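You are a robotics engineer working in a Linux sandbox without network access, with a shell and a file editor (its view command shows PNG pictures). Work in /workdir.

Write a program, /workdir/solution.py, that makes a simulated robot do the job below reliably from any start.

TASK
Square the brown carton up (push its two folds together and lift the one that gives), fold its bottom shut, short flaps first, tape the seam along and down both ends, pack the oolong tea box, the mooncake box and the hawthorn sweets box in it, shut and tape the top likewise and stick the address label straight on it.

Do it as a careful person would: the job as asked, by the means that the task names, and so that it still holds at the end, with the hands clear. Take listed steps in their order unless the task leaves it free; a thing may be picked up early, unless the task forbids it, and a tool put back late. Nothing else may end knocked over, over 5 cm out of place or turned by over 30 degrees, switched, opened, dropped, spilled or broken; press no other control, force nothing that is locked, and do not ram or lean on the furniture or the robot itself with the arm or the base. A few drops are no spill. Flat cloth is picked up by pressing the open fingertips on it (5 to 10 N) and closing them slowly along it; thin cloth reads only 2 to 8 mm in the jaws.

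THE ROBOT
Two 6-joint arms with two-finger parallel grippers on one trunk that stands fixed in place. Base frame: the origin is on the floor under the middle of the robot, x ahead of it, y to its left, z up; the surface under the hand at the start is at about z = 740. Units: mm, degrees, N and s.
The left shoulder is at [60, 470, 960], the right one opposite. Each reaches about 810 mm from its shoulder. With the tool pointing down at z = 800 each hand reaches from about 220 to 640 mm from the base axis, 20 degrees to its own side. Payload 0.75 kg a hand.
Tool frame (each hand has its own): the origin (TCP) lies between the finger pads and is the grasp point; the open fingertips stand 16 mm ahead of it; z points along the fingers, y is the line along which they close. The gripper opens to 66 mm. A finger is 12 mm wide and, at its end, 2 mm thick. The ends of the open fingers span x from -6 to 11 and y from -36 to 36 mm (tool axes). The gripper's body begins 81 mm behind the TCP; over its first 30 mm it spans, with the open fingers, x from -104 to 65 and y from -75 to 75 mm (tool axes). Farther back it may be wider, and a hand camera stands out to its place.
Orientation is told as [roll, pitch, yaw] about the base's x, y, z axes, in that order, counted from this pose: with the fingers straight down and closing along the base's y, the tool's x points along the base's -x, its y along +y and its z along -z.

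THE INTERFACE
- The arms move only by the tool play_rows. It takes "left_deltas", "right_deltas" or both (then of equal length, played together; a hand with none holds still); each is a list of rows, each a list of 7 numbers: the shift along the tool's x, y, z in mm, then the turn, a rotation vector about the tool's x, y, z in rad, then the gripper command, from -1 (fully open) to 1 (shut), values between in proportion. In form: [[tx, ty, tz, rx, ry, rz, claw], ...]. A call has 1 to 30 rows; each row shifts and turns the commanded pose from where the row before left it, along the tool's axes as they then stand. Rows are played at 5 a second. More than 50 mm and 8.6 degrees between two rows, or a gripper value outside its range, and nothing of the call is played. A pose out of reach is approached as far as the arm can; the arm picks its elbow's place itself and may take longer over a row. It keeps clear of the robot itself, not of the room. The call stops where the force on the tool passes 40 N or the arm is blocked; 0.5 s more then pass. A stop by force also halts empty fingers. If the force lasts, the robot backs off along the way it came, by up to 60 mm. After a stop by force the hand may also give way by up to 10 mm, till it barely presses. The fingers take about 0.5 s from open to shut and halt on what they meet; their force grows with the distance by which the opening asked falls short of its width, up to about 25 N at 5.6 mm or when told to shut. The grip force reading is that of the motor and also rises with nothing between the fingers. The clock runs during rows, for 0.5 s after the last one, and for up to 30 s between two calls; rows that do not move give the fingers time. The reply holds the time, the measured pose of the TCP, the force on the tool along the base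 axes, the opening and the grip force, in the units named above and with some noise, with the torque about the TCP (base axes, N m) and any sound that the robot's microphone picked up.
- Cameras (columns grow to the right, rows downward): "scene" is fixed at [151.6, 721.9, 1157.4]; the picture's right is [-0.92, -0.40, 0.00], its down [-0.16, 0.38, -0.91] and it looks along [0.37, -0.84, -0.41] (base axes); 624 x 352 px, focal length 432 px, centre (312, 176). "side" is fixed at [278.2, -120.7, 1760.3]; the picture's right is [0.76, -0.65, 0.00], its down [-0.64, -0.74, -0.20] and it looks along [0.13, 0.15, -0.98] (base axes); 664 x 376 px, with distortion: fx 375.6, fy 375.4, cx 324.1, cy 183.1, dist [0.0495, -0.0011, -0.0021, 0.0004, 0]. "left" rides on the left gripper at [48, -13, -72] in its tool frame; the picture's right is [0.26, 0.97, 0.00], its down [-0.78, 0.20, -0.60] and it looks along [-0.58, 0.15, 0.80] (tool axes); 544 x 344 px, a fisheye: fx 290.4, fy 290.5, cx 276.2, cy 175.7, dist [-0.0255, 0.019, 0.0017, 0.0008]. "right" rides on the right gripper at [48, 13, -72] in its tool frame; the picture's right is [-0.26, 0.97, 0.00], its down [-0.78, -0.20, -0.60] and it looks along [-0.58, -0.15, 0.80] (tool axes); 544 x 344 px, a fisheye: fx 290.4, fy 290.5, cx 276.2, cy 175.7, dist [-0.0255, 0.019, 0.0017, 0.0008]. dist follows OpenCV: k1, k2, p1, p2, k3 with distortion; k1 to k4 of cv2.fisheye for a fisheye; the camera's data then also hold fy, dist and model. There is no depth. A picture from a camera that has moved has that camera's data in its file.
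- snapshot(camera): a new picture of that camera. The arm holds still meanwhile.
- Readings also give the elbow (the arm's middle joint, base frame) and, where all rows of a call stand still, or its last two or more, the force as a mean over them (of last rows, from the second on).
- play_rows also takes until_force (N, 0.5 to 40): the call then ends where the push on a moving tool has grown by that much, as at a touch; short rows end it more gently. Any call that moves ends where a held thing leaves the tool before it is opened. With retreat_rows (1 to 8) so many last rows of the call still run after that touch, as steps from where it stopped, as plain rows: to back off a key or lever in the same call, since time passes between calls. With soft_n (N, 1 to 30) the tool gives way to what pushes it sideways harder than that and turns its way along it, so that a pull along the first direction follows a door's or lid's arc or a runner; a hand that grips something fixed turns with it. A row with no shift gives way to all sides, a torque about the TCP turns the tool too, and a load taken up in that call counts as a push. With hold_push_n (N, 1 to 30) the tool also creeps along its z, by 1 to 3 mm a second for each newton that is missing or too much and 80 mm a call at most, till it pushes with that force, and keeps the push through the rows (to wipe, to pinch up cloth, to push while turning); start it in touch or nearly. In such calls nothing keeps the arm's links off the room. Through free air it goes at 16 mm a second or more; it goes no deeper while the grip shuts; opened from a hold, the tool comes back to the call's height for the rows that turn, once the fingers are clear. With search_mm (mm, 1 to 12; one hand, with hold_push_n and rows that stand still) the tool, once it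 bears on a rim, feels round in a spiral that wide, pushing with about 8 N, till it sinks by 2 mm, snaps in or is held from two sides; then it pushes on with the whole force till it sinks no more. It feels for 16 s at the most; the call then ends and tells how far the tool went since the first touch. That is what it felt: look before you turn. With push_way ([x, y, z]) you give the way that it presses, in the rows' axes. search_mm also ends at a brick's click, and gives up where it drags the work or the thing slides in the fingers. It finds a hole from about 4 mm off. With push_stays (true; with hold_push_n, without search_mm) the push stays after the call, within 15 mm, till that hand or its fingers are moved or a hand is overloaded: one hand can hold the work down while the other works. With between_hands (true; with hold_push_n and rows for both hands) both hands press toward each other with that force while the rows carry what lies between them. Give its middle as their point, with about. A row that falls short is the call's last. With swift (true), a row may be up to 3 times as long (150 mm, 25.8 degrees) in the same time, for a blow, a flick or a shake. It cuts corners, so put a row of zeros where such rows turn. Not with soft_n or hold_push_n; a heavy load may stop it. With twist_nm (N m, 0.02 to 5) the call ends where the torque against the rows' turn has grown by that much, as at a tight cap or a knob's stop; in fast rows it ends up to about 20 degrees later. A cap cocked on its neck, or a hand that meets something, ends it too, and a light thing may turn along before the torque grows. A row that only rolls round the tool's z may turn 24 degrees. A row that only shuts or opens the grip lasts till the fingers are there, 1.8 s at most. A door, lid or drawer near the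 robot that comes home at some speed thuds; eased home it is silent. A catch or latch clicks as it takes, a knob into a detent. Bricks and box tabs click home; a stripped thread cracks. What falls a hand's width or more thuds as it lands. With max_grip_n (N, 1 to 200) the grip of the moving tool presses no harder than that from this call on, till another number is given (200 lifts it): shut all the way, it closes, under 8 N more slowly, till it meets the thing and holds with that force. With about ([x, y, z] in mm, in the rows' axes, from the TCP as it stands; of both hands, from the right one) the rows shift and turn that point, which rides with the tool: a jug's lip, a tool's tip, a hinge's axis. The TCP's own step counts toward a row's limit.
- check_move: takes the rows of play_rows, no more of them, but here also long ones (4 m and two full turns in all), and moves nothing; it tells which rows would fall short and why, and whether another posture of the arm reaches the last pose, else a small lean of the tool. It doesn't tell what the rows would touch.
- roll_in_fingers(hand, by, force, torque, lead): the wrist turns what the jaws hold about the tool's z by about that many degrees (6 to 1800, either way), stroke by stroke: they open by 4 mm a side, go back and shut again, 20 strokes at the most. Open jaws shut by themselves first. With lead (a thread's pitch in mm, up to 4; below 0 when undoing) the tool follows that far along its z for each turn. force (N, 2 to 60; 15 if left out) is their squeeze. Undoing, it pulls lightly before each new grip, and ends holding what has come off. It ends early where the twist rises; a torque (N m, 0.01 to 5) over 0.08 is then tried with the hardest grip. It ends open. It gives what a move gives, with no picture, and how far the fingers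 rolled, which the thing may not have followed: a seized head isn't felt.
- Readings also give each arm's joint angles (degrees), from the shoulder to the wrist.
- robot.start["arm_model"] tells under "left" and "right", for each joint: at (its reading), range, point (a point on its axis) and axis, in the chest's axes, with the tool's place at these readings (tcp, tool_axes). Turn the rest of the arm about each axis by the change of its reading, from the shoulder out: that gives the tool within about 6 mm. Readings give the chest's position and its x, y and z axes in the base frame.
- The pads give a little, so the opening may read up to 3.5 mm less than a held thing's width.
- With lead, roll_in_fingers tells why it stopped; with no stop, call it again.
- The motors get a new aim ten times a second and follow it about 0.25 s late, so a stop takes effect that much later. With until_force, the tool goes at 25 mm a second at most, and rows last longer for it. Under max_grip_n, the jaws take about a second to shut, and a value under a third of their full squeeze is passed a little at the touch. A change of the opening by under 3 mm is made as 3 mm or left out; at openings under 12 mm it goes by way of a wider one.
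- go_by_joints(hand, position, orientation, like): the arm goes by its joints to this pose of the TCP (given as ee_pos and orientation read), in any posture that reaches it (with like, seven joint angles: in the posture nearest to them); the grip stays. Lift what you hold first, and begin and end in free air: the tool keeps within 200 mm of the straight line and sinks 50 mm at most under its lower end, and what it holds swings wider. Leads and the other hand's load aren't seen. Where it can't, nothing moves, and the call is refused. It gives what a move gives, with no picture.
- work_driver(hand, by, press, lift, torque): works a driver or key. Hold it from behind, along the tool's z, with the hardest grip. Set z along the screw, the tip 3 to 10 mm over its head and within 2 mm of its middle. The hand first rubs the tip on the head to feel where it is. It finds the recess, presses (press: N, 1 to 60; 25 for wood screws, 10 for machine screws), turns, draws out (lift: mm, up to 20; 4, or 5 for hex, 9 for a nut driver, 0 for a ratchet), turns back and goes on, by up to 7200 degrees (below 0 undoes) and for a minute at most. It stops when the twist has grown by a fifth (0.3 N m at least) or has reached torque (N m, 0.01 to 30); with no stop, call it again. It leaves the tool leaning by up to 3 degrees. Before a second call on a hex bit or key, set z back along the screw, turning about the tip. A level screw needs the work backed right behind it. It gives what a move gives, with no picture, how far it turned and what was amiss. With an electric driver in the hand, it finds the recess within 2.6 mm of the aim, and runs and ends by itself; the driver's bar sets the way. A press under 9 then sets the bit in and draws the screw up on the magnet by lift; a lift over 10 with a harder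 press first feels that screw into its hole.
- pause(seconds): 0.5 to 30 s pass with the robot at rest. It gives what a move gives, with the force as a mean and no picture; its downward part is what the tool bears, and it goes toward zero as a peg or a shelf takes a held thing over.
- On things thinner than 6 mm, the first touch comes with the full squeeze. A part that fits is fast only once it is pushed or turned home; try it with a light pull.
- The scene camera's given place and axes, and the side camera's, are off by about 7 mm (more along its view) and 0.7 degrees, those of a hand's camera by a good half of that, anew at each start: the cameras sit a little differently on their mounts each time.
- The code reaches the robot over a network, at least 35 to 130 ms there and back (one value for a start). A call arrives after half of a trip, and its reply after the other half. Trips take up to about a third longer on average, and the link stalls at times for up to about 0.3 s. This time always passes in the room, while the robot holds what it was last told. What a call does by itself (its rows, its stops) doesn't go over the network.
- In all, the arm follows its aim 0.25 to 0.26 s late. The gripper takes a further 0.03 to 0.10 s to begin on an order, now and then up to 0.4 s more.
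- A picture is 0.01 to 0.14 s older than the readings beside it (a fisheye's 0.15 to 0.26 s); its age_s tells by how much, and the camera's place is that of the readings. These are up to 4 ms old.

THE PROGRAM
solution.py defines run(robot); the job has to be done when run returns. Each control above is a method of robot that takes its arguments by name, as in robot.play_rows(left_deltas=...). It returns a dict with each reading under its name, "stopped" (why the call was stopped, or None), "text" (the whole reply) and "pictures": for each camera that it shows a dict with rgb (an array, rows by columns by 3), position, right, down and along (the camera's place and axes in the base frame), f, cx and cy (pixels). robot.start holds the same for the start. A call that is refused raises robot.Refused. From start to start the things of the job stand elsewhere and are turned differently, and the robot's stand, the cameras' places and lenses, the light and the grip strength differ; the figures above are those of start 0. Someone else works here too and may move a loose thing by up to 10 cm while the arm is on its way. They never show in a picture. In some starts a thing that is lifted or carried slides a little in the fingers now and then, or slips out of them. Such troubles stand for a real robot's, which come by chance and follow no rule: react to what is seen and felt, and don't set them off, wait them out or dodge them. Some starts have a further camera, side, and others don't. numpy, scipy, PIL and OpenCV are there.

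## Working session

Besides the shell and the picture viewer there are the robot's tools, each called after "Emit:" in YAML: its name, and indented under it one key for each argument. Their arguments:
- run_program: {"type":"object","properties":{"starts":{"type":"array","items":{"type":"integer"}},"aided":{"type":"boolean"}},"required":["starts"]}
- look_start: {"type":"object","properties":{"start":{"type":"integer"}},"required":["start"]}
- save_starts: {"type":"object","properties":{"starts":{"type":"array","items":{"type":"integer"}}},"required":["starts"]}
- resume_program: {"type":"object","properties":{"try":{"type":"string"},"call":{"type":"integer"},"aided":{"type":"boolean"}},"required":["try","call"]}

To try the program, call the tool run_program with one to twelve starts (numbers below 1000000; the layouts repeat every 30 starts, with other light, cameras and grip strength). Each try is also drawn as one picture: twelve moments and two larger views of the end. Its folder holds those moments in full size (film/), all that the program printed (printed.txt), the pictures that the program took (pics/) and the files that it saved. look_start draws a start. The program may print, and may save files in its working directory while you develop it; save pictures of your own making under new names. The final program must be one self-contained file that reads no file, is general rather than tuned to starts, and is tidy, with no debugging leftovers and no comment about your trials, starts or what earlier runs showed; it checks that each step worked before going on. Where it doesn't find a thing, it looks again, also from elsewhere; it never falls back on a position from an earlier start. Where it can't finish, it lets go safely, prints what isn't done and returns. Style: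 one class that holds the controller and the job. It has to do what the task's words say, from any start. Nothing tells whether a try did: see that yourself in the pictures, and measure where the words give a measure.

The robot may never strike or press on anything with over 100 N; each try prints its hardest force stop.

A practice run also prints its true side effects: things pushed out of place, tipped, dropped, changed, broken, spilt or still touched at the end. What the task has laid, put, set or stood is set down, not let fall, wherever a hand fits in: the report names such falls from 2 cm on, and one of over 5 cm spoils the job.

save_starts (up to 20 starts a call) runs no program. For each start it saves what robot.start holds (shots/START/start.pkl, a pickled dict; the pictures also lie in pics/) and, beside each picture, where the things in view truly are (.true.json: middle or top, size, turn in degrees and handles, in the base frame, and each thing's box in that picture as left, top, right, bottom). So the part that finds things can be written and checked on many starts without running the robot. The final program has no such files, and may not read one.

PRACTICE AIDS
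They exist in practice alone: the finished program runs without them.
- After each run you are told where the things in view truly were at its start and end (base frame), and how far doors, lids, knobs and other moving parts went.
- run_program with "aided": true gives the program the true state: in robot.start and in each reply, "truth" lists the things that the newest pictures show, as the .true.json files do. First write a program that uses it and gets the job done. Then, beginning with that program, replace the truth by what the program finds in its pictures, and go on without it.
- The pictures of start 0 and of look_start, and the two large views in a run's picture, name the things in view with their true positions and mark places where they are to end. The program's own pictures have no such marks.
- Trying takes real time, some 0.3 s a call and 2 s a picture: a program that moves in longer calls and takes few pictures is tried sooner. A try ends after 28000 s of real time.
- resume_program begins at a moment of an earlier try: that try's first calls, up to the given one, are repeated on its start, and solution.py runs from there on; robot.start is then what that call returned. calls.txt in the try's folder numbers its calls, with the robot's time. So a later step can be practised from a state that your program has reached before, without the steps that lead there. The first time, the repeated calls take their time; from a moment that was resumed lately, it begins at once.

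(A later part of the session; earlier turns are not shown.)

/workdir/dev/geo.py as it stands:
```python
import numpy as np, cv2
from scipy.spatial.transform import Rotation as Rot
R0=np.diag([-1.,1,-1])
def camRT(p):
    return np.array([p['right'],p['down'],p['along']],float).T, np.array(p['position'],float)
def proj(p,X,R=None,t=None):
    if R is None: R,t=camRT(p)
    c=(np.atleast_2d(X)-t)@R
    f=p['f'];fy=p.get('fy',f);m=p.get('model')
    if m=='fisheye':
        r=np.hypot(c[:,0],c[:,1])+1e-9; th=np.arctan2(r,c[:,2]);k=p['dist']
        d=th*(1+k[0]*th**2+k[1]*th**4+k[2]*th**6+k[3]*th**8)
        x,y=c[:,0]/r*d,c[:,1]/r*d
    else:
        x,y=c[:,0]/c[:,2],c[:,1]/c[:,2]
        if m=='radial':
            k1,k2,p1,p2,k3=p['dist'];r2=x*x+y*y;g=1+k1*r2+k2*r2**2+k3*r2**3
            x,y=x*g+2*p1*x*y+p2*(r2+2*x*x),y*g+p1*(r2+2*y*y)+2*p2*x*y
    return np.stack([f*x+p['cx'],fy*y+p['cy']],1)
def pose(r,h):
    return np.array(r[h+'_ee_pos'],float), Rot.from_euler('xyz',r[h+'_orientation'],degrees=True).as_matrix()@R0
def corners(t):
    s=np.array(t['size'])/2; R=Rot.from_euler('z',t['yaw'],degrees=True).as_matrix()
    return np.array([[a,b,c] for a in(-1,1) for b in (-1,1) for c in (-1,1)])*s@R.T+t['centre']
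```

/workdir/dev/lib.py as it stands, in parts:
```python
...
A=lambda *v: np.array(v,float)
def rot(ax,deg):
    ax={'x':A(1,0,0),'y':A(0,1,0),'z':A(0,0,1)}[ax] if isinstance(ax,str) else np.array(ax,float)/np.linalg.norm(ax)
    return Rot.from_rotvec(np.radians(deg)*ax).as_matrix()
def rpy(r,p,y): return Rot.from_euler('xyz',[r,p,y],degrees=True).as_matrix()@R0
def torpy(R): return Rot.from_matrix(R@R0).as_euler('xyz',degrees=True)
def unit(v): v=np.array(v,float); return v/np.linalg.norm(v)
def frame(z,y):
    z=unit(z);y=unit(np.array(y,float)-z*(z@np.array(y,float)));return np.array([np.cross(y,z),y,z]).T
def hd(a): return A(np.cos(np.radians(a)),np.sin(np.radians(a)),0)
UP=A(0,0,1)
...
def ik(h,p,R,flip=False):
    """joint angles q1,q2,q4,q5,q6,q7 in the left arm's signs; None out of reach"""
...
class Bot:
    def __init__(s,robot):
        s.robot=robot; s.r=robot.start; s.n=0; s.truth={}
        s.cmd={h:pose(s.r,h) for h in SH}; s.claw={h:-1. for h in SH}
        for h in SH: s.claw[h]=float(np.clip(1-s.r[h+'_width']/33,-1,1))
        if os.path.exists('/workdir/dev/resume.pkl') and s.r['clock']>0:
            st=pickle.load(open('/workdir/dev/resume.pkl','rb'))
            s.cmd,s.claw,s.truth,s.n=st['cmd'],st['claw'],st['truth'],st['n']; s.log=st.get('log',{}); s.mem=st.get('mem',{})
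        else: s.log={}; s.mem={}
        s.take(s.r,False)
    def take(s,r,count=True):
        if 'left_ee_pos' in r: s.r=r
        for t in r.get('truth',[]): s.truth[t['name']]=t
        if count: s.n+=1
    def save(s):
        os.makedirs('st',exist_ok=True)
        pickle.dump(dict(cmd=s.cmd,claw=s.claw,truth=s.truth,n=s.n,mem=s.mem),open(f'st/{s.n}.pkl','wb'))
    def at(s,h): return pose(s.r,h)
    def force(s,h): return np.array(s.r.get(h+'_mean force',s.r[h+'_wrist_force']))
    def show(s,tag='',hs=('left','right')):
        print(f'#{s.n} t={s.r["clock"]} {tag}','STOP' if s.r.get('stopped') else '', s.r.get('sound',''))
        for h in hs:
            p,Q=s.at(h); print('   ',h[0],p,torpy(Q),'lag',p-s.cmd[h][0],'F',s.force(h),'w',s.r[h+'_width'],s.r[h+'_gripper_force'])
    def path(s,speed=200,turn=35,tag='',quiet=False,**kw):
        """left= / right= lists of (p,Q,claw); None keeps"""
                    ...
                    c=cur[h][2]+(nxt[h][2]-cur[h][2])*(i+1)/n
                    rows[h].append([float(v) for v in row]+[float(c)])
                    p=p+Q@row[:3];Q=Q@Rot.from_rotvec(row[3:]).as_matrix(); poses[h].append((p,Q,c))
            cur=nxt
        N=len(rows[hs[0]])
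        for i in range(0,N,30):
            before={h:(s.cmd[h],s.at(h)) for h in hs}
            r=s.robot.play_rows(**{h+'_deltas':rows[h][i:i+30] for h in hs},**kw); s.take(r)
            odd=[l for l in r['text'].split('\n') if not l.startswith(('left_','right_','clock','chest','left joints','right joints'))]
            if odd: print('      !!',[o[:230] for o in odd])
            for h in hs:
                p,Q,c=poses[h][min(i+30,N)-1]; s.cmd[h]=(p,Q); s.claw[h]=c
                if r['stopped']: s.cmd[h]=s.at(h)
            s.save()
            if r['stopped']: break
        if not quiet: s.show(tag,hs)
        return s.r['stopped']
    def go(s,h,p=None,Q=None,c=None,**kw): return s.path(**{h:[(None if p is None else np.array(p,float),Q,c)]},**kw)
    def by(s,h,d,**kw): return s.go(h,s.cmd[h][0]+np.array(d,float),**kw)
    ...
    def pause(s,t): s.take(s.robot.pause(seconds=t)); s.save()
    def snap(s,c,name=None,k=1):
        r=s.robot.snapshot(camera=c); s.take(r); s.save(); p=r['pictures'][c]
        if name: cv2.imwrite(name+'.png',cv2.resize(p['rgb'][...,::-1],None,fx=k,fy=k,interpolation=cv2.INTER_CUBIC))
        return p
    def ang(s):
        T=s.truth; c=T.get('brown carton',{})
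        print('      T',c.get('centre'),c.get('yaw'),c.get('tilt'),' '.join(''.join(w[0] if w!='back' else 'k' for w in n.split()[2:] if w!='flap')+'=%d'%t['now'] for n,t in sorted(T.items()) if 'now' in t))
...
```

Emit:
run_program:
  starts: [13]
  aided: true

```text
start 13: the program ran to its end; ended at 13 s after 15 calls; force stops 1, the hardest at 40 N; side effects: parcel back is still touched; pc gun is still touched; picture: runs/006_start13/film.png
truly, at the start (base frame, mm): brown carton middle [415.0, 170.0, 742.0], turned -90.0 degrees; oolong tea box middle [303.0, -147.0, 760.0], turned -143.0 degrees; brown carton inside top [370.0, 170.0, 813.0], turned -90.0 degrees; mooncake box middle [432.0, -288.0, 758.0], turned 20.0 degrees; hawthorn sweets box middle [292.0, -296.0, 756.0], turned 145.0 degrees; address label middle [550.0, -230.0, 815.0], turned -90.0 degrees; brown carton left wall middle [415.0, 200.0, 748.0], turned to 2.0 degrees (shut 90.0, open 0.0); brown carton left bottom flap middle [333.0, 200.0, 748.0], turned to 0.0 degrees (shut 90.0, open 0.0); brown carton front bottom flap middle [329.0, 170.0, 742.0], turned to 0.0 degrees (shut 90.0, open 0.0); brown carton back wall middle [415.0, 30.0, 751.0], turned to 178.0 degrees (shut 90.0, open 0.0); brown carton left top flap middle [497.0, 200.0, 748.0], turned to 0.0 degrees (shut 90.0, open 0.0); brown carton front top flap middle [501.0, 170.0, 742.0], turned to 0.0 degrees (shut 90.0, open 0.0); brown carton back bottom flap middle [329.0, 30.0, 751.0], turned to 0.0 degrees (shut 90.0, open 0.0); brown carton back top flap middle [501.0, 30.0, 751.0], turned to 0.0 degrees (shut 90.0, open 0.0); brown carton right bottom flap middle [333.0, 0.0, 744.0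], turned to -0.0 degrees (shut 90.0, open 0.0); red tape gun middle [444.0, 434.0, 769.0], turned 10.0 degrees
truly, at the end (base frame, mm): brown carton middle [425.0, 211.0, 743.0], turned -93.0 degrees; oolong tea box middle [303.0, -147.0, 760.0], turned -143.0 degrees; brown carton inside top [380.0, 213.0, 814.0], turned -93.0 degrees; mooncake box middle [432.0, -288.0, 758.0], turned 20.0 degrees; hawthorn sweets box middle [292.0, -296.0, 756.0], turned 145.0 degrees; address label middle [550.0, -230.0, 815.0], turned -90.0 degrees; brown carton left wall middle [426.0, 241.0, 749.0], turned to 2.0 degrees (shut 90.0, open 0.0); brown carton right wall middle [417.0, 41.0, 744.0], turned to 2.0 degrees (shut 90.0, open 0.0); brown carton left top flap middle [509.0, 237.0, 749.0], turned to 0.0 degrees (shut 90.0, open 0.0); brown carton right top flap middle [499.0, 38.0, 744.0], turned to -0.0 degrees (shut 90.0, open 0.0); brown carton left bottom flap middle [344.0, 245.0, 749.0], turned to 0.0 degrees (shut 90.0, open 0.0); brown carton back wall middle [418.0, 72.0, 750.0], turned to 178.0 degrees (shut 90.0, open 0.0); brown carton front top flap middle [511.0, 207.0, 743.0], turned to -0.0 degrees (shut 90.0, open 0.0); brown carton front bottom flap middle [339.0, 216.0, 743.0], turned to 0.0 degrees (shut 90.0, open 0.0); brown carton right bottom flap middle [334.0, 45.0, 744.0], turned to -0.0 degrees (shut 90.0, open 0.0); brown carton back top flap middle [504.0, 67.0, 750.0], turned to 0.0 degrees (shut 90.0, open 0.0)
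truly, parts that move: brown carton left wall turns from 90 (shut) to 0 (open) degrees: 2 at the start, 2 to 2 on the way, 2 at the end; brown carton left bottom flap turns from 90 (shut) to 0 (open) degrees: 0 at the start, 0 to 0 on the way, 0 at the end; brown carton front bottom flap turns from 90 (shut) to 0 (open) degrees: 0 at the start, 0 to 0 on the way, 0 at the end; brown carton back wall turns from 90 (shut) to 0 (open) degrees: 178 at the start, 178 to 178 on the way, 178 at the end; brown carton left top flap turns from 90 (shut) to 0 (open) degrees: 0 at the start, 0 to 0 on the way, 0 at the end; brown carton front top flap turns from 90 (shut) to 0 (open) degrees: 0 at the start, 0 to 0 on the way, -0 at the end; brown carton back bottom flap turns from 90 (shut) to 0 (open) degrees: 0 at the start, 0 to 0 on the way, 0 at the end; brown carton back top flap turns from 90 (shut) to 0 (open) degrees: 0 at the start, 0 to 0 on the way, 0 at the end
l passed its limit at 40 N (the readings are from after the stop); the commanded pose is now the measured one']
#4 t=6.5  STOP 
    l [426.6 288.6 774.4] [  0.9 -46.6 -88.2] lag [0. 0. 0.] F [-2.2 -0.7  9.4] w 66.0 0.1
    r [414.9 -92.7 752.1] [  0.4 -45.3  89.5] lag [0. 0. 0.] F [-0.2 -1.8  1.9] w 66.0 0.0
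      !! ['stops so far: 1, the hardest at 40 N']
#7 t=7.6   
    r [416.8 -83.1 757. ] [ -0.2 -45.6  90.1] lag [ 1.9 -0.4  4.9] F [-2.7 -1.7  2.1] w 66.0 0.0
#7 t=7.6   
    l [426.5 288.6 774.6] [  0.8 -46.6 -88.1] lag [-0.1  0.   0.2] F [-3.1 -0.7  7.6] w 66.0 0.1
      T [415.0, 170.0, 742.0] -90.0 0 kb=0 kt=0 kw=178 fb=0 ft=0 lb=0 lt=0 lw=2 rb=0 rt=0 rw=2
      !! ['stops so far: 1, the hardest at 40 N']
#8 t=8.5   
    r [416.9 -73.6 757.9] [ -0.2 -45.5  90.1] lag [ 2.  -0.9  5.8] F [-2.7 -2.3  2.1] w 66.0 0.1
#8 t=8.5   
    l [426.5 288.6 774.6] [  0.8 -46.6 -88.2] lag [-0.1  0.   0.2] F [-2.2 -0.8  4.4] w 66.0 0.1
      T [416.0, 173.0, 742.0] -90.0 0 kb=0 kt=0 kw=178 fb=0 ft=0 lb=0 lt=0 lw=2 rb=0 rt=0 rw=2
      !! ['stops so far: 1, the hardest at 40 N']
#9 t=9.4   
    r [416.9 -63.5 757.3] [ -0.2 -45.5  90.2] lag [ 2.  -0.8  5.2] F [-2.5 -2.4  1.9] w 66.0 0.0
#9 t=9.4   
    l [426.4 288.6 774.6] [  0.8 -46.6 -88.2] lag [-0.2  0.   0.2] F [-1.6  0.   4.8] w 66.0 0.0
      T [418.0, 183.0, 742.0] -91.0 0 kb=0 kt=0 kw=178 fb=0 ft=0 lb=0 lt=0 lw=2 rb=0 rt=0 rw=2
      !! ['stops so far: 1, the hardest at 40 N']
#10 t=10.4   
    r [416.  -53.6 757.5] [ -0.2 -45.5  90.1] lag [ 1.1 -0.9  5.4] F [-2.4 -2.9  1.9] w 66.0 0.0
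#10 t=10.4   
    l [426.4 288.6 774.6] [  0.8 -46.6 -88.2] lag [-0.2  0.   0.2] F [-1.5  0.5  2.7] w 66.0 0.0
      T [420.0, 193.0, 742.0] -92.0 0 kb=0 kt=0 kw=178 fb=0 ft=0 lb=0 lt=0 lw=2 rb=0 rt=0 rw=2
      !! ['stops so far: 1, the hardest at 40 N']
#11 t=11.3   
    r [416.5 -44.1 757.4] [ -0.3 -45.5  90.2] lag [ 1.6 -1.4  5.3] F [-2.9 -3.3  1.8] w 66.0 0.0
#11 t=11.3   
    l [426.4 288.5 774.7] [  0.8 -46.6 -88.2] lag [-0.2 -0.1  0.3] F [-0.9  0.1  3.2] w 66.0 0.0
      T [422.0, 202.0, 743.0] -92.0 1 kb=0 kt=0 kw=178 fb=0 ft=0 lb=0 lt=0 lw=2 rb=0 rt=0 rw=2
      !! ['stops so far: 1, the hardest at 40 N']
#12 t=12.3   
    r [416.1 -33.7 757.2] [ -0.2 -45.5  90.2] lag [ 1.2 -1.   5.1] F [-3.2 -2.5  2.1] w 66.0 0.0
#12 t=12.3   
    l [426.4 288.5 774.7] [  0.8 -46.6 -88.2] lag [-0.2 -0.1  0.3] F [-1.1 -0.2  2.9] w 66.0 0.0
      T [425.0, 211.0, 743.0] -93.0 0 kb=0 kt=0 kw=178 fb=0 ft=0 lb=0 lt=0 lw=2 rb=0 rt=0 rw=2
```

View /workdir/runs/006_start13/film.png

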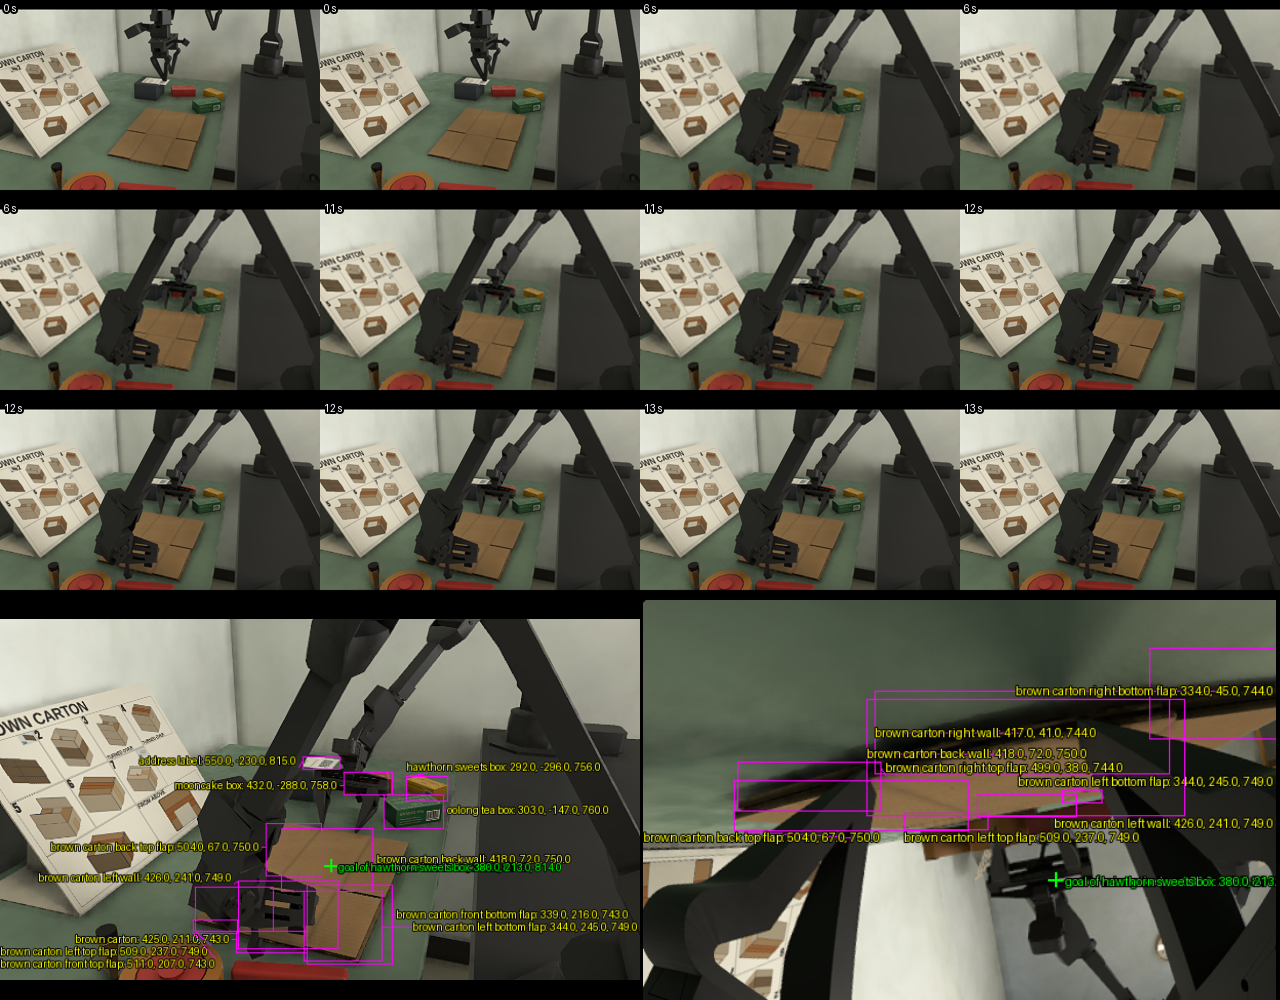

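```bash
cd /workdir; python3 - <<'E'
s=open('dev/lib.py').read()
s=s.replace("'left joints','right joints'))]","'left joints','right joints','stops so far'))]")
s=s.replace("""        print(f'#{s.n} t={s.r["clock"]} {tag}','STOP' if s.r.get('stopped') else '', s.r.get('sound',''))
        for h in hs:
            p,Q=s.at(h); print('   ',h[0],""","""        for h in hs:
            p,Q=s.at(h); print(f'#{s.n} {tag}','STOP' if s.r.get('stopped') else '',h[0],""")
open('dev/lib.py','w').write(s)
E
cat > solution.py <<'E'
import sys; sys.path.insert(0,'/workdir/dev')
from lib import *
def run(robot):
    b=Bot(robot)
    QL=frame(A(0,-.5,-1),A(1,0,0)); QR=frame(A(0,1,-1),A(-1,0,0))
    tip=lambda p,Q: np.array(p,float)-16*Q[:,2]
    b.path(left=[(tip([417,222,830],QL),QL,-1),(tip([417,222,760],QL),)],right=[(tip([428,-145,830],QR),QR,-1),(tip([428,-145,760],QR),)])
    for z in (745,735,727):
        b.path(left=[(tip([417,220,z],QL),)],right=[(tip([428,-143,z],QR),)],speed=50)
    for i in range(7):
        b.by('right',[0,8,0],speed=40); b.show('',['left']); b.ang()
    b.snap('scene','s1');b.snap('left','l2'); b.snap('right','r2')
E
rm -f dev/resume.pkl
```

```text
(no output)
```

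Emit:
run_program:
  starts: [7]
  aided: true

```text
start 7: the program ran to its end; ended at 12 s after 14 calls; force stops 1, the hardest at 40 N; side effects: parcel right is still touched; parcel back is still touched; parcel left is still touched; picture: runs/007_start7/film.png
truly, at the start (base frame, mm): brown carton middle [420.0, 109.0, 742.0], turned -88.0 degrees; oolong tea box middle [336.0, -268.0, 760.0], turned 60.0 degrees; brown carton inside top [375.0, 107.0, 813.0], turned -88.0 degrees; mooncake box middle [459.0, -354.0, 758.0], turned 76.0 degrees; hawthorn sweets box middle [320.0, -436.0, 756.0], turned -87.0 degrees; address label middle [651.0, -282.0, 815.0], turned -79.0 degrees; brown carton left bottom flap middle [336.0, 135.0, 748.0], turned to 0.0 degrees (shut 90.0, open 0.0); brown carton front bottom flap middle [334.0, 105.0, 742.0], turned to 0.0 degrees (shut 90.0, open 0.0); brown carton left wall middle [419.0, 139.0, 748.0], turned to 2.0 degrees (shut 90.0, open 0.0); brown carton back bottom flap middle [339.0, -35.0, 751.0], turned to 0.0 degrees (shut 90.0, open 0.0); brown carton back wall middle [426.0, -31.0, 751.0], turned to 178.0 degrees (shut 90.0, open 0.0); brown carton right bottom flap middle [345.0, -65.0, 744.0], turned to -0.0 degrees (shut 90.0, open 0.0); brown carton left top flap middle [501.0, 142.0, 748.0], turned to 0.0 degrees (shut 90.0, open 0.0); brown carton front top flap middle [506.0, 112.0, 742.0], turned to 0.0 degrees (shut 90.0, open 0.0); brown carton right wall middle [427.0, -62.0, 744.0], turned to 2.0 degrees (shut 90.0, open 0.0); brown carton back top flap middle [512.0, -28.0, 751.0], turned to 0.0 degrees (shut 90.0, open 0.0)
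truly, at the end (base frame, mm): brown carton middle [424.0, 129.0, 742.0], turned -88.0 degrees; oolong tea box middle [336.0, -268.0, 760.0], turned 60.0 degrees; brown carton inside top [379.0, 128.0, 813.0], turned -88.0 degrees; mooncake box middle [459.0, -354.0, 758.0], turned 76.0 degrees; hawthorn sweets box middle [320.0, -436.0, 756.0], turned -87.0 degrees; address label middle [651.0, -282.0, 815.0], turned -79.0 degrees; brown carton left wall middle [423.0, 159.0, 748.0], turned to 2.0 degrees (shut 90.0, open 0.0); brown carton right wall middle [429.0, -41.0, 744.0], turned to 2.0 degrees (shut 90.0, open 0.0); brown carton right top flap middle [511.0, -38.0, 744.0], turned to -0.0 degrees (shut 90.0, open 0.0); brown carton left top flap middle [505.0, 162.0, 748.0], turned to 0.0 degrees (shut 90.0, open 0.0); brown carton back wall middle [428.0, -10.0, 751.0], turned to 178.0 degrees (shut 90.0, open 0.0); brown carton left bottom flap middle [341.0, 157.0, 748.0], turned to 0.0 degrees (shut 90.0, open 0.0); red tape gun middle [436.0, 356.0, 769.0], turned 12.0 degrees; brown carton right bottom flap middle [346.0, -43.0, 744.0], turned to -0.0 degrees (shut 90.0, open 0.0); brown carton back top flap middle [514.0, -8.0, 751.0], turned to 0.0 degrees (shut 90.0, open 0.0); brown carton front top flap middle [510.0, 132.0, 742.0], turned to 0.0 degrees (shut 90.0, open 0.0)
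truly, parts that move: brown carton left bottom flap turns from 90 (shut) to 0 (open) degrees: 0 at the start, 0 to 0 on the way, 0 at the end; brown carton front bottom flap turns from 90 (shut) to 0 (open) degrees: 0 at the start, 0 to 0 on the way, 0 at the end; brown carton left wall turns from 90 (shut) to 0 (open) degrees: 2 at the start, 2 to 2 on the way, 2 at the end; brown carton back bottom flap turns from 90 (shut) to 0 (open) degrees: 0 at the start, 0 to 0 on the way, 0 at the end; brown carton back wall turns from 90 (shut) to 0 (open) degrees: 178 at the start, 178 to 178 on the way, 178 at the end; brown carton right bottom flap turns from 90 (shut) to 0 (open) degrees: -0 at the start, -0 to -0 on the way, -0 at the end; brown carton left top flap turns from 90 (shut) to 0 (open) degrees: 0 at the start, 0 to 0 on the way, 0 at the end; brown carton front top flap turns from 90 (shut) to 0 (open) degrees: 0 at the start, 0 to 0 on the way, 0 at the end
45.3  90.1] lag [ 3.  -0.6 12.4] F [-10.6 -13.6  18.9] w 65.9 0.2
      !! ['stopped in row 1 (right hand): the force on the tool passed its limit at 40 N (the readings are from after the stop); the commanded pose is now the measured one']
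#4  STOP l [419.2 224.3 757. ] [  0.2 -27.5 -90. ] lag [0. 0. 0.] F [-1.8  1.4  8.1] w 65.9 0.1
#4  STOP r [ 431.5 -155.2  758.7] [ -0.2 -46.   90.2] lag [0. 0. 0.] F [-3.1 -2.1  5.5] w 65.3 0.0
#5   r [ 430.2 -148.4  760.4] [ -0.  -46.1  90.1] lag [-1.3 -1.2  1.7] F [-3.  -1.7  1.7] w 65.9 0.1
#5   l [419.6 223.8 757.3] [  0.4 -27.7 -90.3] lag [ 0.4 -0.5  0.3] F [ 1.5 -0.2 -1.3] w 65.9 0.1
      T [420.0, 109.0, 742.0] -88.0 0 kb=0 kt=0 kw=178 fb=0 ft=0 lb=0 lt=0 lw=2 rb=0 rt=0 rw=2
#6   r [ 432.2 -141.9  761.6] [ -0.3 -46.1  90. ] lag [ 0.7 -2.7  2.9] F [-2.5 -4.1  2.4] w 65.9 0.0
#6   l [419.8 224.6 757. ] [  0.4 -27.7 -90.1] lag [0.6 0.3 0. ] F [2.  2.  0.4] w 65.9 0.0
      T [421.0, 114.0, 742.0] -89.0 0 kb=0 kt=0 kw=178 fb=0 ft=0 lb=0 lt=0 lw=2 rb=0 rt=0 rw=2
#7   r [ 433.6 -139.7  759.9] [ -0.7 -45.7  90.2] lag [ 2.1 -8.5  1.2] F [-3.6 -8.4  2.1] w 65.9 0.1
#7   l [421.3 226.8 757.2] [  0.5 -27.7 -89.9] lag [2.1 2.5 0.2] F [1.1 4.  3.6] w 65.9 0.0
      T [421.0, 116.0, 742.0] -89.0 0 kb=0 kt=0 kw=178 fb=0 ft=0 lb=0 lt=0 lw=2 rb=0 rt=0 rw=2
#8   r [ 436.5 -136.2  759.2] [ -1.3 -45.5  90.2] lag [  5.  -13.    0.5] F [ -3.5 -13.4   3.3] w 65.9 0.0
#8   l [423.1 229.6 757.2] [  0.6 -27.6 -89.7] lag [3.9 5.3 0.2] F [1.7 8.7 8.7] w 65.9 0.1
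      T [421.0, 119.0, 742.0] -89.0 0 kb=0 kt=0 kw=178 fb=0 ft=0 lb=0 lt=0 lw=2 rb=0 rt=0 rw=2
#9   r [ 440.  -132.6  759.6] [ -1.8 -45.4  90.4] lag [  8.5 -17.4   0.9] F [ -3.7 -17.9   5.5] w 65.9 0.2
#9   l [425.  233.1 757.4] [  0.8 -27.5 -89.8] lag [5.8 8.8 0.4] F [ 2.  12.2 10.8] w 65.9 0.1
      T [422.0, 123.0, 742.0] -89.0 0 kb=0 kt=0 kw=178 fb=0 ft=0 lb=0 lt=0 lw=2 rb=0 rt=0 rw=2
#10   r [ 444.3 -129.   760.1] [ -2.3 -45.3  90.4] lag [ 12.8 -21.8   1.4] F [ -3.7 -23.3   7.4] w 65.9 0.0
#10   l [426.7 236.3 757.3] [  1.1 -27.3 -90. ] lag [ 7.5 12.   0.3] F [ 2.2 15.3 11.3] w 65.9 0.0
      T [422.0, 126.0, 742.0] -89.0 0 kb=0 kt=0 kw=178 fb=0 ft=0 lb=0 lt=0 lw=2 rb=0 rt=0 rw=2
#11   r [ 449.7 -126.1  760.1] [ -2.8 -45.1  90.4] lag [ 18.2 -26.9   1.4] F [ -4.6 -27.6  10.1] w 65.9 0.0
#11   l [428.1 238.8 757.6] [  1.5 -27.1 -90.5] lag [ 8.9 14.5  0.6] F [ 1.1 19.8 12.8] w 65.9 0.0
      T [424.0, 129.0, 742.0] -88.0 0 kb=0 kt=0 kw=178 fb=0 ft=0 lb=0 lt=0 lw=2 rb=0 rt=0 rw=2
```

```bash
cd /workdir; python3 - <<'E'
s=open('dev/lib.py').read()
s=s.replace("""        if os.path.exists('/workdir/dev/resume.pkl') and s.r['clock']>0:
            st=pickle.load(open('/workdir/dev/resume.pkl','rb'))""","""        if s.r['clock']>0:
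            st=pickle.load(open(s.key(),'rb'))""")
s=s.replace("""        os.makedirs('st',exist_ok=True)
        pickle.dump(dict(cmd=s.cmd,claw=s.claw,truth=s.truth,n=s.n,mem=s.mem),open(f'st/{s.n}.pkl','wb'))""","""        pickle.dump(dict(cmd=s.cmd,claw=s.claw,truth=s.truth,n=s.n,mem=s.mem),open(s.key(),'wb'))
    def key(s): return '/workdir/dev/st/%s_%d_%d_%d.pkl'%(s.r['clock'],*np.round(np.array(s.r['left_ee_pos'])+s.r['right_ee_pos']))""")
s=s.replace("r=s.robot.snapshot(camera=c); s.take(r); s.save();","r=s.robot.snapshot(camera=c); s.take(r);")
s=s.replace("""print(f'#{s.n} {tag}','STOP' if s.r.get('stopped') else '',h[0],p,torpy(Q),'lag',p-s.cmd[h][0],'F',s.force(h),'w',s.r[h+'_width'],s.r[h+'_gripper_force'])""",
"""f=lambda v:' '.join('%.0f'%x for x in v); print(f'#{s.n} {tag}','STOP' if s.r.get('stopped') else '',h[0],f(p),'|',f(torpy(Q)),'| lag',f(p-s.cmd[h][0]),'| F',f(s.force(h)),'| w',s.r[h+'_width'])""")
s+='''
tip=lambda p,Q: np.array(p,float)-16*Q[:,2]
'''
open('dev/lib.py','w').write(s)
E
mkdir -p dev/st
cat > solution.py <<'E'
import sys; sys.path.insert(0,'/workdir/dev')
from lib import *
def run(robot):
    b=Bot(robot)
    QL=frame(A(0,-.5,-1),A(1,0,0)); QR=frame(A(0,1,-1),A(-1,0,0))
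    b.path(left=[(tip([417,222,830],QL),QL,-1),(tip([417,222,760],QL),)],right=[(tip([428,-145,830],QR),QR,-1),(tip([428,-145,760],QR),)],quiet=True)
    b.path(left=[(tip([417,218,738],QL),),(tip([417,205,738],QL),)],right=[(tip([428,-143,741],QR),),(tip([428,-115,741],QR),)],speed=50)
    for a in (5,10,20,30,45,60,75,90):
        b.go('right',tip(A(428,20,741)+135*A(0,-np.cos(np.radians(a)),np.sin(np.radians(a))),QR),speed=50); b.show('',['left']); b.ang()
    b.snap('scene','s1')
E
rm -f dev/resume.pkl
```

```text
(no output)
```

Emit:
run_program:
  starts: [7]
  aided: true

```text
start 7: the program ran to its end; ended at 16 s after 11 calls; force stops 0; side effects: parcel right is still touched; parcel left bottom is still touched; picture: runs/008_start7/film.png
truly, at the start (base frame, mm): brown carton middle [420.0, 109.0, 742.0], turned -88.0 degrees; oolong tea box middle [336.0, -268.0, 760.0], turned 60.0 degrees; brown carton inside top [375.0, 107.0, 813.0], turned -88.0 degrees; mooncake box middle [459.0, -354.0, 758.0], turned 76.0 degrees; hawthorn sweets box middle [320.0, -436.0, 756.0], turned -87.0 degrees; address label middle [651.0, -282.0, 815.0], turned -79.0 degrees; brown carton left bottom flap middle [336.0, 135.0, 748.0], turned to 0.0 degrees (shut 90.0, open 0.0); brown carton front bottom flap middle [334.0, 105.0, 742.0], turned to 0.0 degrees (shut 90.0, open 0.0); brown carton left wall middle [419.0, 139.0, 748.0], turned to 2.0 degrees (shut 90.0, open 0.0); brown carton back bottom flap middle [339.0, -35.0, 751.0], turned to 0.0 degrees (shut 90.0, open 0.0); brown carton back wall middle [426.0, -31.0, 751.0], turned to 178.0 degrees (shut 90.0, open 0.0); brown carton right bottom flap middle [345.0, -65.0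, 744.0], turned to -0.0 degrees (shut 90.0, open 0.0); brown carton left top flap middle [501.0, 142.0, 748.0], turned to 0.0 degrees (shut 90.0, open 0.0); brown carton front top flap middle [506.0, 112.0, 742.0], turned to 0.0 degrees (shut 90.0, open 0.0); brown carton right wall middle [427.0, -62.0, 744.0], turned to 2.0 degrees (shut 90.0, open 0.0); brown carton back top flap middle [512.0, -28.0, 751.0], turned to 0.0 degrees (shut 90.0, open 0.0)
truly, at the end (base frame, mm): brown carton middle [419.0, 99.0, 742.0], turned -91.0 degrees; oolong tea box middle [336.0, -268.0, 760.0], turned 60.0 degrees; brown carton inside top [374.0, 99.0, 814.0], turned -91.0 degrees; mooncake box middle [459.0, -354.0, 758.0], turned 76.0 degrees; hawthorn sweets box middle [320.0, -436.0, 756.0], turned -87.0 degrees; address label middle [651.0, -282.0, 815.0], turned -79.0 degrees; brown carton left wall middle [420.0, 211.0, 813.0], turned to 98.4 degrees (shut 90.0, open 0.0); brown carton right wall middle [418.0, 8.0, 813.0], turned to 98.4 degrees (shut 90.0, open 0.0); brown carton left top flap middle [502.0, 210.0, 813.0], turned to 0.0 degrees (shut 90.0, open 0.0); brown carton left bottom flap middle [338.0, 211.0, 813.0], turned to 1.5 degrees (shut 90.0, open 0.0); brown carton right top flap middle [500.0, 7.0, 813.0], turned to -0.0 degrees (shut 90.0, open 0.0); brown carton back wall middle [419.0, 120.0, 884.0], turned to 81.6 degrees (shut 90.0, open 0.0); brown carton right bottom flap middle [335.0, 8.0, 813.0], turned to -0.0 degrees (shut 90.0, open 0.0); brown carton back top flap middle [505.0, 119.0, 884.0], turned to 0.0 degrees (shut 90.0, open 0.0); brown carton front top flap middle [505.0, 98.0, 742.0], turned to 0.5 degrees (shut 90.0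, open 0.0); brown carton front bottom flap middle [332.0, 100.0, 742.0], turned to 1.0 degrees (shut 90.0, open 0.0)
truly, parts that move: brown carton left bottom flap turns from 90 (shut) to 0 (open) degrees: 0 at the start, 0 to 1.5 on the way, 1.5 at the end; brown carton front bottom flap turns from 90 (shut) to 0 (open) degrees: 0 at the start, 0 to 1 on the way, 1 at the end; brown carton left wall turns from 90 (shut) to 0 (open) degrees: 2 at the start, 2 to 98.4 on the way, 98.4 at the end; brown carton back bottom flap turns from 90 (shut) to 0 (open) degrees: 0 at the start, 0 to 0 on the way, 0 at the end; brown carton back wall turns from 90 (shut) to 0 (open) degrees: 178 at the start, 81.6 to 178 on the way, 81.6 at the end; brown carton right bottom flap turns from 90 (shut) to 0 (open) degrees: -0 at the start, -0 to -0 on the way, -0 at the end; brown carton left top flap turns from 90 (shut) to 0 (open) degrees: 0 at the start, 0 to 0 on the way, 0 at the end; brown carton front top flap turns from 90 (shut) to 0 (open) degrees: 0 at the start, 0 to 0.5 on the way, 0.5 at the end
#2   l 421 222 757 | 1 -27 -90 | lag 4 10 5 | F -4 18 8 | w 65.9
#2   r 443 -144 759 | -2 -45 90 | lag 15 -17 7 | F -4 -22 14 | w 65.9
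#3   r 442 -143 759 | -1 -44 89 | lag 14 -17 -5 | F 2 -16 7 | w 65.6
#3   l 422 222 758 | 1 -27 -90 | lag 4 10 5 | F -4 16 8 | w 65.9
      T [423.0, 112.0, 742.0] -89.0 0 kb=0 kt=0 kw=178 fb=0 ft=0 lb=0 lt=0 lw=2 rb=0 rt=0 rw=2
#4   r 438 -143 760 | -0 -44 89 | lag 10 -19 -16 | F 4 -12 -2 | w 65.9
#4   l 422 222 758 | 1 -27 -90 | lag 5 10 5 | F -3 17 7 | w 65.9
      T [423.0, 112.0, 742.0] -89.0 0 kb=0 kt=0 kw=178 fb=0 ft=0 lb=0 lt=0 lw=2 rb=0 rt=0 rw=2
#5   r 438 -141 777 | -0 -43 90 | lag 10 -23 -21 | F 4 -16 -2 | w 65.9
#5   l 422 222 757 | 1 -27 -90 | lag 5 10 5 | F -4 18 8 | w 65.9
      T [423.0, 112.0, 742.0] -89.0 0 kb=0 kt=0 kw=170 fb=0 ft=0 lb=0 lt=0 lw=9 rb=0 rt=0 rw=9
#6   r 437 -135 799 | 0 -43 89 | lag 9 -27 -21 | F -2 -20 1 | w 65.9
#6   l 423 222 757 | 1 -27 -90 | lag 6 10 5 | F -4 16 9 | w 65.9
      T [424.0, 113.0, 743.0] -89.0 1 kb=0 kt=0 kw=161 fb=0 ft=0 lb=0 lt=0 lw=18 rb=0 rt=0 rw=18
#7   r 444 -109 846 | -1 -44 89 | lag 16 -22 -2 | F -1 -21 12 | w 65.9
#7   l 423 223 757 | 1 -27 -90 | lag 6 11 5 | F -6 18 11 | w 65.9
      T [425.0, 112.0, 743.0] -89.0 1 kb=0 kt=0 kw=138 fb=0 ft=0 lb=0 lt=0 lw=41 rb=0 rt=0 rw=41
#8   r 444 -69 881 | -2 -46 89 | lag 16 -10 12 | F 1 -12 12 | w 65.3
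#8   l 423 223 757 | 1 -27 -90 | lag 6 11 5 | F -5 16 15 | w 65.9
      T [425.0, 111.0, 744.0] -89.0 1 kb=0 kt=0 kw=116 fb=0 ft=0 lb=0 lt=0 lw=63 rb=0 rt=0 rw=63
#9   r 438 -33 896 | -2 -46 90 | lag 10 -7 13 | F -2 -10 10 | w 65.6
#9   l 423 223 757 | 1 -27 -90 | lag 6 10 5 | F -5 18 12 | w 65.9
      T [423.0, 110.0, 745.0] -90.0 2 kb=0 kt=0 kw=99 fb=1 ft=0 lb=0 lt=0 lw=80 rb=0 rt=0 rw=80
#10   r 434 4 898 | -1 -46 90 | lag 6 -5 10 | F -3 -6 7 | w 65.9
#10   l 418 214 757 | 1 -27 -90 | lag 2 2 5 | F -3 7 5 | w 65.9
      T [419.0, 99.0, 742.0] -91.0 0 kb=0 kt=0 kw=81 fb=1 ft=0 lb=1 lt=0 lw=98 rb=0 rt=0 rw=98
```

```bash
cd /workdir; cat > solution.py <<'E'
import sys; sys.path.insert(0,'/workdir/dev')
from lib import *
def run(robot):
    b=Bot(robot)
    QL=frame(A(0,-.5,-1),A(1,0,0)); QR=frame(A(0,1,-1),A(-1,0,0))
    P=lambda a,r=135: tip(A(428,10,741)+r*A(0,-np.cos(np.radians(a)),np.sin(np.radians(a))),QR)
    b.path(right=[(P(a,130),) for a in (80,70,60,50)],speed=50,quiet=True); b.ang(); b.pause(3); b.ang()
    b.path(left=[(tip([417,205,738],QL),rpy(0,-50,-90))],quiet=True)
    for top in (100,115,130):
        b.path(right=[(P(a,125),) for a in range(60,top+1,5)],speed=60); b.ang()
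        b.snap('scene','s%d'%top)
        b.path(right=[(P(a,125),) for a in range(top,50,-10)],speed=60,quiet=True); b.ang(); b.pause(3); b.ang()
E
```

```text
(no output)
```

Emit:
resume_program:
  try: "008_start7"
  call: 10
  aided: true

```text
start 7: the program ran to its end; ended at 51 s after 15 calls; force stops 2, the hardest at 40 N; side effects: parcel is still touched; parcel left is still touched; pc gun is still touched; picture: runs/009_start7/film.png
truly, at the start (base frame, mm): brown carton middle [420.0, 109.0, 742.0], turned -88.0 degrees; oolong tea box middle [336.0, -268.0, 760.0], turned 60.0 degrees; brown carton inside top [375.0, 107.0, 813.0], turned -88.0 degrees; mooncake box middle [459.0, -354.0, 758.0], turned 76.0 degrees; hawthorn sweets box middle [320.0, -436.0, 756.0], turned -87.0 degrees; address label middle [651.0, -282.0, 815.0], turned -79.0 degrees; brown carton left bottom flap middle [336.0, 135.0, 748.0], turned to 0.0 degrees (shut 90.0, open 0.0); brown carton front bottom flap middle [334.0, 105.0, 742.0], turned to 0.0 degrees (shut 90.0, open 0.0); brown carton left wall middle [419.0, 139.0, 748.0], turned to 2.0 degrees (shut 90.0, open 0.0); brown carton back bottom flap middle [339.0, -35.0, 751.0], turned to 0.0 degrees (shut 90.0, open 0.0); brown carton back wall middle [426.0, -31.0, 751.0], turned to 178.0 degrees (shut 90.0, open 0.0); brown carton right bottom flap middle [345.0, -65.0, 744.0], turned to -0.0 degrees (shut 90.0, open 0.0); brown carton left top flap middle [501.0, 142.0, 748.0], turned to 0.0 degrees (shut 90.0, open 0.0); brown carton front top flap middle [506.0, 112.0, 742.0], turned to 0.0 degrees (shut 90.0, open 0.0); brown carton right wall middle [427.0, -62.0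, 744.0], turned to 2.0 degrees (shut 90.0, open 0.0); brown carton back top flap middle [512.0, -28.0, 751.0], turned to 0.0 degrees (shut 90.0, open 0.0)
truly, at the end (base frame, mm): brown carton middle [442.0, 145.0, 823.0], turned -86.0 degrees; oolong tea box middle [336.0, -268.0, 760.0], turned 60.0 degrees; brown carton inside top [394.0, 201.0, 864.0], turned -86.0 degrees; mooncake box middle [459.0, -354.0, 758.0], turned 76.0 degrees; hawthorn sweets box middle [320.0, -436.0, 756.0], turned -87.0 degrees; address label middle [651.0, -282.0, 815.0], turned -79.0 degrees; brown carton left wall middle [438.0, 207.0, 812.0], turned to 35.3 degrees (shut 90.0, open 0.0); brown carton right wall middle [446.0, 88.0, 976.0], turned to 35.3 degrees (shut 90.0, open 0.0); brown carton back wall middle [442.0, 149.0, 965.0], turned to 144.7 degrees (shut 90.0, open 0.0); brown carton left bottom flap middle [356.0, 201.0, 812.0], turned to 0.5 degrees (shut 90.0, open 0.0); brown carton right bottom flap middle [364.0, 83.0, 976.0], turned to -0.0 degrees (shut 90.0, open 0.0); brown carton left top flap middle [521.0, 212.0, 812.0], turned to 0.0 degrees (shut 90.0, open 0.0); brown carton right top flap middle [528.0, 93.0, 976.0], turned to 0.0 degrees (shut 90.0, open 0.0); brown carton back bottom flap middle [356.0, 143.0, 965.0], turned to 0.0 degrees (shut 90.0, open 0.0); brown carton front bottom flap middle [356.0, 140.0, 823.0], turned to 0.6 degrees (shut 90.0, open 0.0); brown carton back top flap middle [528.0, 155.0, 965.0], turned to 0.0 degrees (shut 90.0, open 0.0)
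truly, parts that move: brown carton left bottom flap turns from 90 (shut) to 0 (open) degrees: 0 at the start, 0 to 1.5 on the way, 0.5 at the end; brown carton front bottom flap turns from 90 (shut) to 0 (open) degrees: 0 at the start, 0 to 1 on the way, 0.6 at the end; brown carton left wall turns from 90 (shut) to 0 (open) degrees: 2 at the start, 2 to 98.3 on the way, 35.3 at the end; brown carton back bottom flap turns from 90 (shut) to 0 (open) degrees: 0 at the start, 0 to 0 on the way, 0 at the end; brown carton back wall turns from 90 (shut) to 0 (open) degrees: 178 at the start, 81.7 to 178 on the way, 144.7 at the end; brown carton right bottom flap turns from 90 (shut) to 0 (open) degrees: -0 at the start, -0 to -0 on the way, -0 at the end; brown carton left top flap turns from 90 (shut) to 0 (open) degrees: 0 at the start, 0 to 0 on the way, 0 at the end; brown carton front top flap turns from 90 (shut) to 0 (open) degrees: 0 at the start, 0 to 0.5 on the way, 0.5 at the end
      T [417.0, 98.0, 742.0] -89.0 0 kb=0 kt=0 kw=124 fb=1 ft=0 lb=1 lt=0 lw=55 rb=0 rt=0 rw=55
      T [416.0, 98.0, 742.0] -89.0 0 kb=0 kt=0 kw=124 fb=1 ft=0 lb=1 lt=0 lw=55 rb=0 rt=0 rw=55
#14   r 429 16 875 | -0 -45 90 | lag 1 -4 -1 | F -4 -7 1 | w 65.9
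      T [418.0, 110.0, 802.0] -89.0 37 kb=0 kt=0 kw=129 fb=1 ft=0 lb=1 lt=0 lw=51 rb=0 rt=0 rw=51
      T [417.0, 96.0, 759.0] -89.0 10 kb=0 kt=0 kw=130 fb=1 ft=0 lb=1 lt=0 lw=49 rb=0 rt=0 rw=49
      T [417.0, 96.0, 759.0] -89.0 10 kb=0 kt=0 kw=130 fb=1 ft=0 lb=1 lt=0 lw=49 rb=0 rt=0 rw=49
#18   r 443 41 894 | -3 -46 91 | lag 15 -10 28 | F -10 -25 20 | w 65.9
      T [428.0, 128.0, 811.0] -88.0 44 kb=0 kt=0 kw=150 fb=1 ft=0 lb=0 lt=0 lw=29 rb=0 rt=0 rw=29
      T [428.0, 128.0, 811.0] -88.0 44 kb=0 kt=0 kw=134 fb=0 ft=0 lb=0 lt=0 lw=45 rb=0 rt=0 rw=45
      T [428.0, 128.0, 811.0] -88.0 44 kb=0 kt=0 kw=134 fb=0 ft=0 lb=0 lt=0 lw=45 rb=0 rt=0 rw=45
      !! ['stopped in row 15 (right hand): the force on the tool passed its limit at 40 N (the readings are from after the stop); the commanded pose is now the measured one']
#22  STOP r 445 55 906 | -3 -48 91 | lag 0 0 0 | F 1 -3 7 | w 65.9
      T [428.0, 128.0, 811.0] -88.0 44 kb=0 kt=0 kw=152 fb=0 ft=0 lb=0 lt=0 lw=27 rb=0 rt=0 rw=27
      !! ['stopped in row 7 (right hand): the force on the tool passed its limit at 40 N (the readings are from after the stop); the commanded pose is now the measured one']
      T [428.0, 128.0, 811.0] -88.0 44 kb=0 kt=0 kw=146 fb=0 ft=0 lb=0 lt=0 lw=33 rb=0 rt=0 rw=33
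      T [428.0, 128.0, 811.0] -88.0 44 kb=0 kt=0 kw=144 fb=0 ft=0 lb=0 lt=0 lw=35 rb=0 rt=0 rw=35
```

```bash
cd /workdir; cat >> dev/lib.py <<'E'
def camtool(h):
    s=1 if h=='left' else -1
    return A(48,-13*s,-72),Rot.from_matrix(np.array([[0.2588*s,0.9659,0],[-0.7762,0.208*s,-0.595],[-0.575,0.154*s,0.8035]]).T).as_matrix()
def aim(h,cam,target,down,off=12):
    """hand pose with its camera at cam and target off degrees above the picture's middle; down: world way that shows downward"""
    t,C=camtool(h)
    z=unit(np.array(target,float)-cam); x=unit(np.cross(down,z)); y=np.cross(z,x)
    Q=np.array([x,y,z]).T@rot('x',-off)@C.T
    return np.array(cam,float)-Q@t,Q
def ortho(p,z,x0,x1,y0,y1,k=2):
    X,Y=np.meshgrid(np.arange(x0,x1,1/k),np.arange(y1,y0,-1/k))
    u=proj(p,np.c_[X.ravel(),Y.ravel(),np.full(X.size,z)]).reshape(*X.shape,2).astype(np.float32)
    return cv2.remap(p['rgb'],u[...,0],u[...,1],cv2.INTER_CUBIC)
def loadpic(f):
    p=json.load(open(f+'.json')); p['rgb']=cv2.imread(f+'.png')[...,::-1]; return p
E
cat > solution.py <<'E'
import sys; sys.path.insert(0,'/workdir/dev')
from lib import *
def run(robot):
    b=Bot(robot)
    g=A(436,356,790); ex=hd(12); ey=hd(102)
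    b.go('left',[400,300,1020])
    for i,(c,t) in enumerate([((135,-45,130),(135,-45,0)),((0,0,260),(0,0,0)),((-80,-17,160),(-80,-17,0)),((90,-45,90),(135,-45,0))]):
        W=lambda v: g+v[0]*ex+v[1]*ey+v[2]*UP
        p,Q=aim('left',W(c),W(t),ex); print(p,torpy(Q),ik('left',p,Q))
        b.go('left',p,Q); b.snap('left','g%d'%i,2)
    b.go('left',[420,100,950],rpy(0,0,0))
    p,Q=aim('right',A(420,-200,1060),A(420,100,1040),-UP,10); print(p,torpy(Q),ik('right',p,Q))
    b.go('right',[420,-200,1020],rpy(0,-45,90)); b.snap('right','h0',2)
    b.go('left',[420,100,1020],rpy(0,0,-90)); b.snap('right','h1',2)
    b.go('left',[420,100,1020],rpy(0,0,0),1); b.snap('right','h2',2)
    b.snap('scene','h3',2)
E
```

```text
(no output)
```

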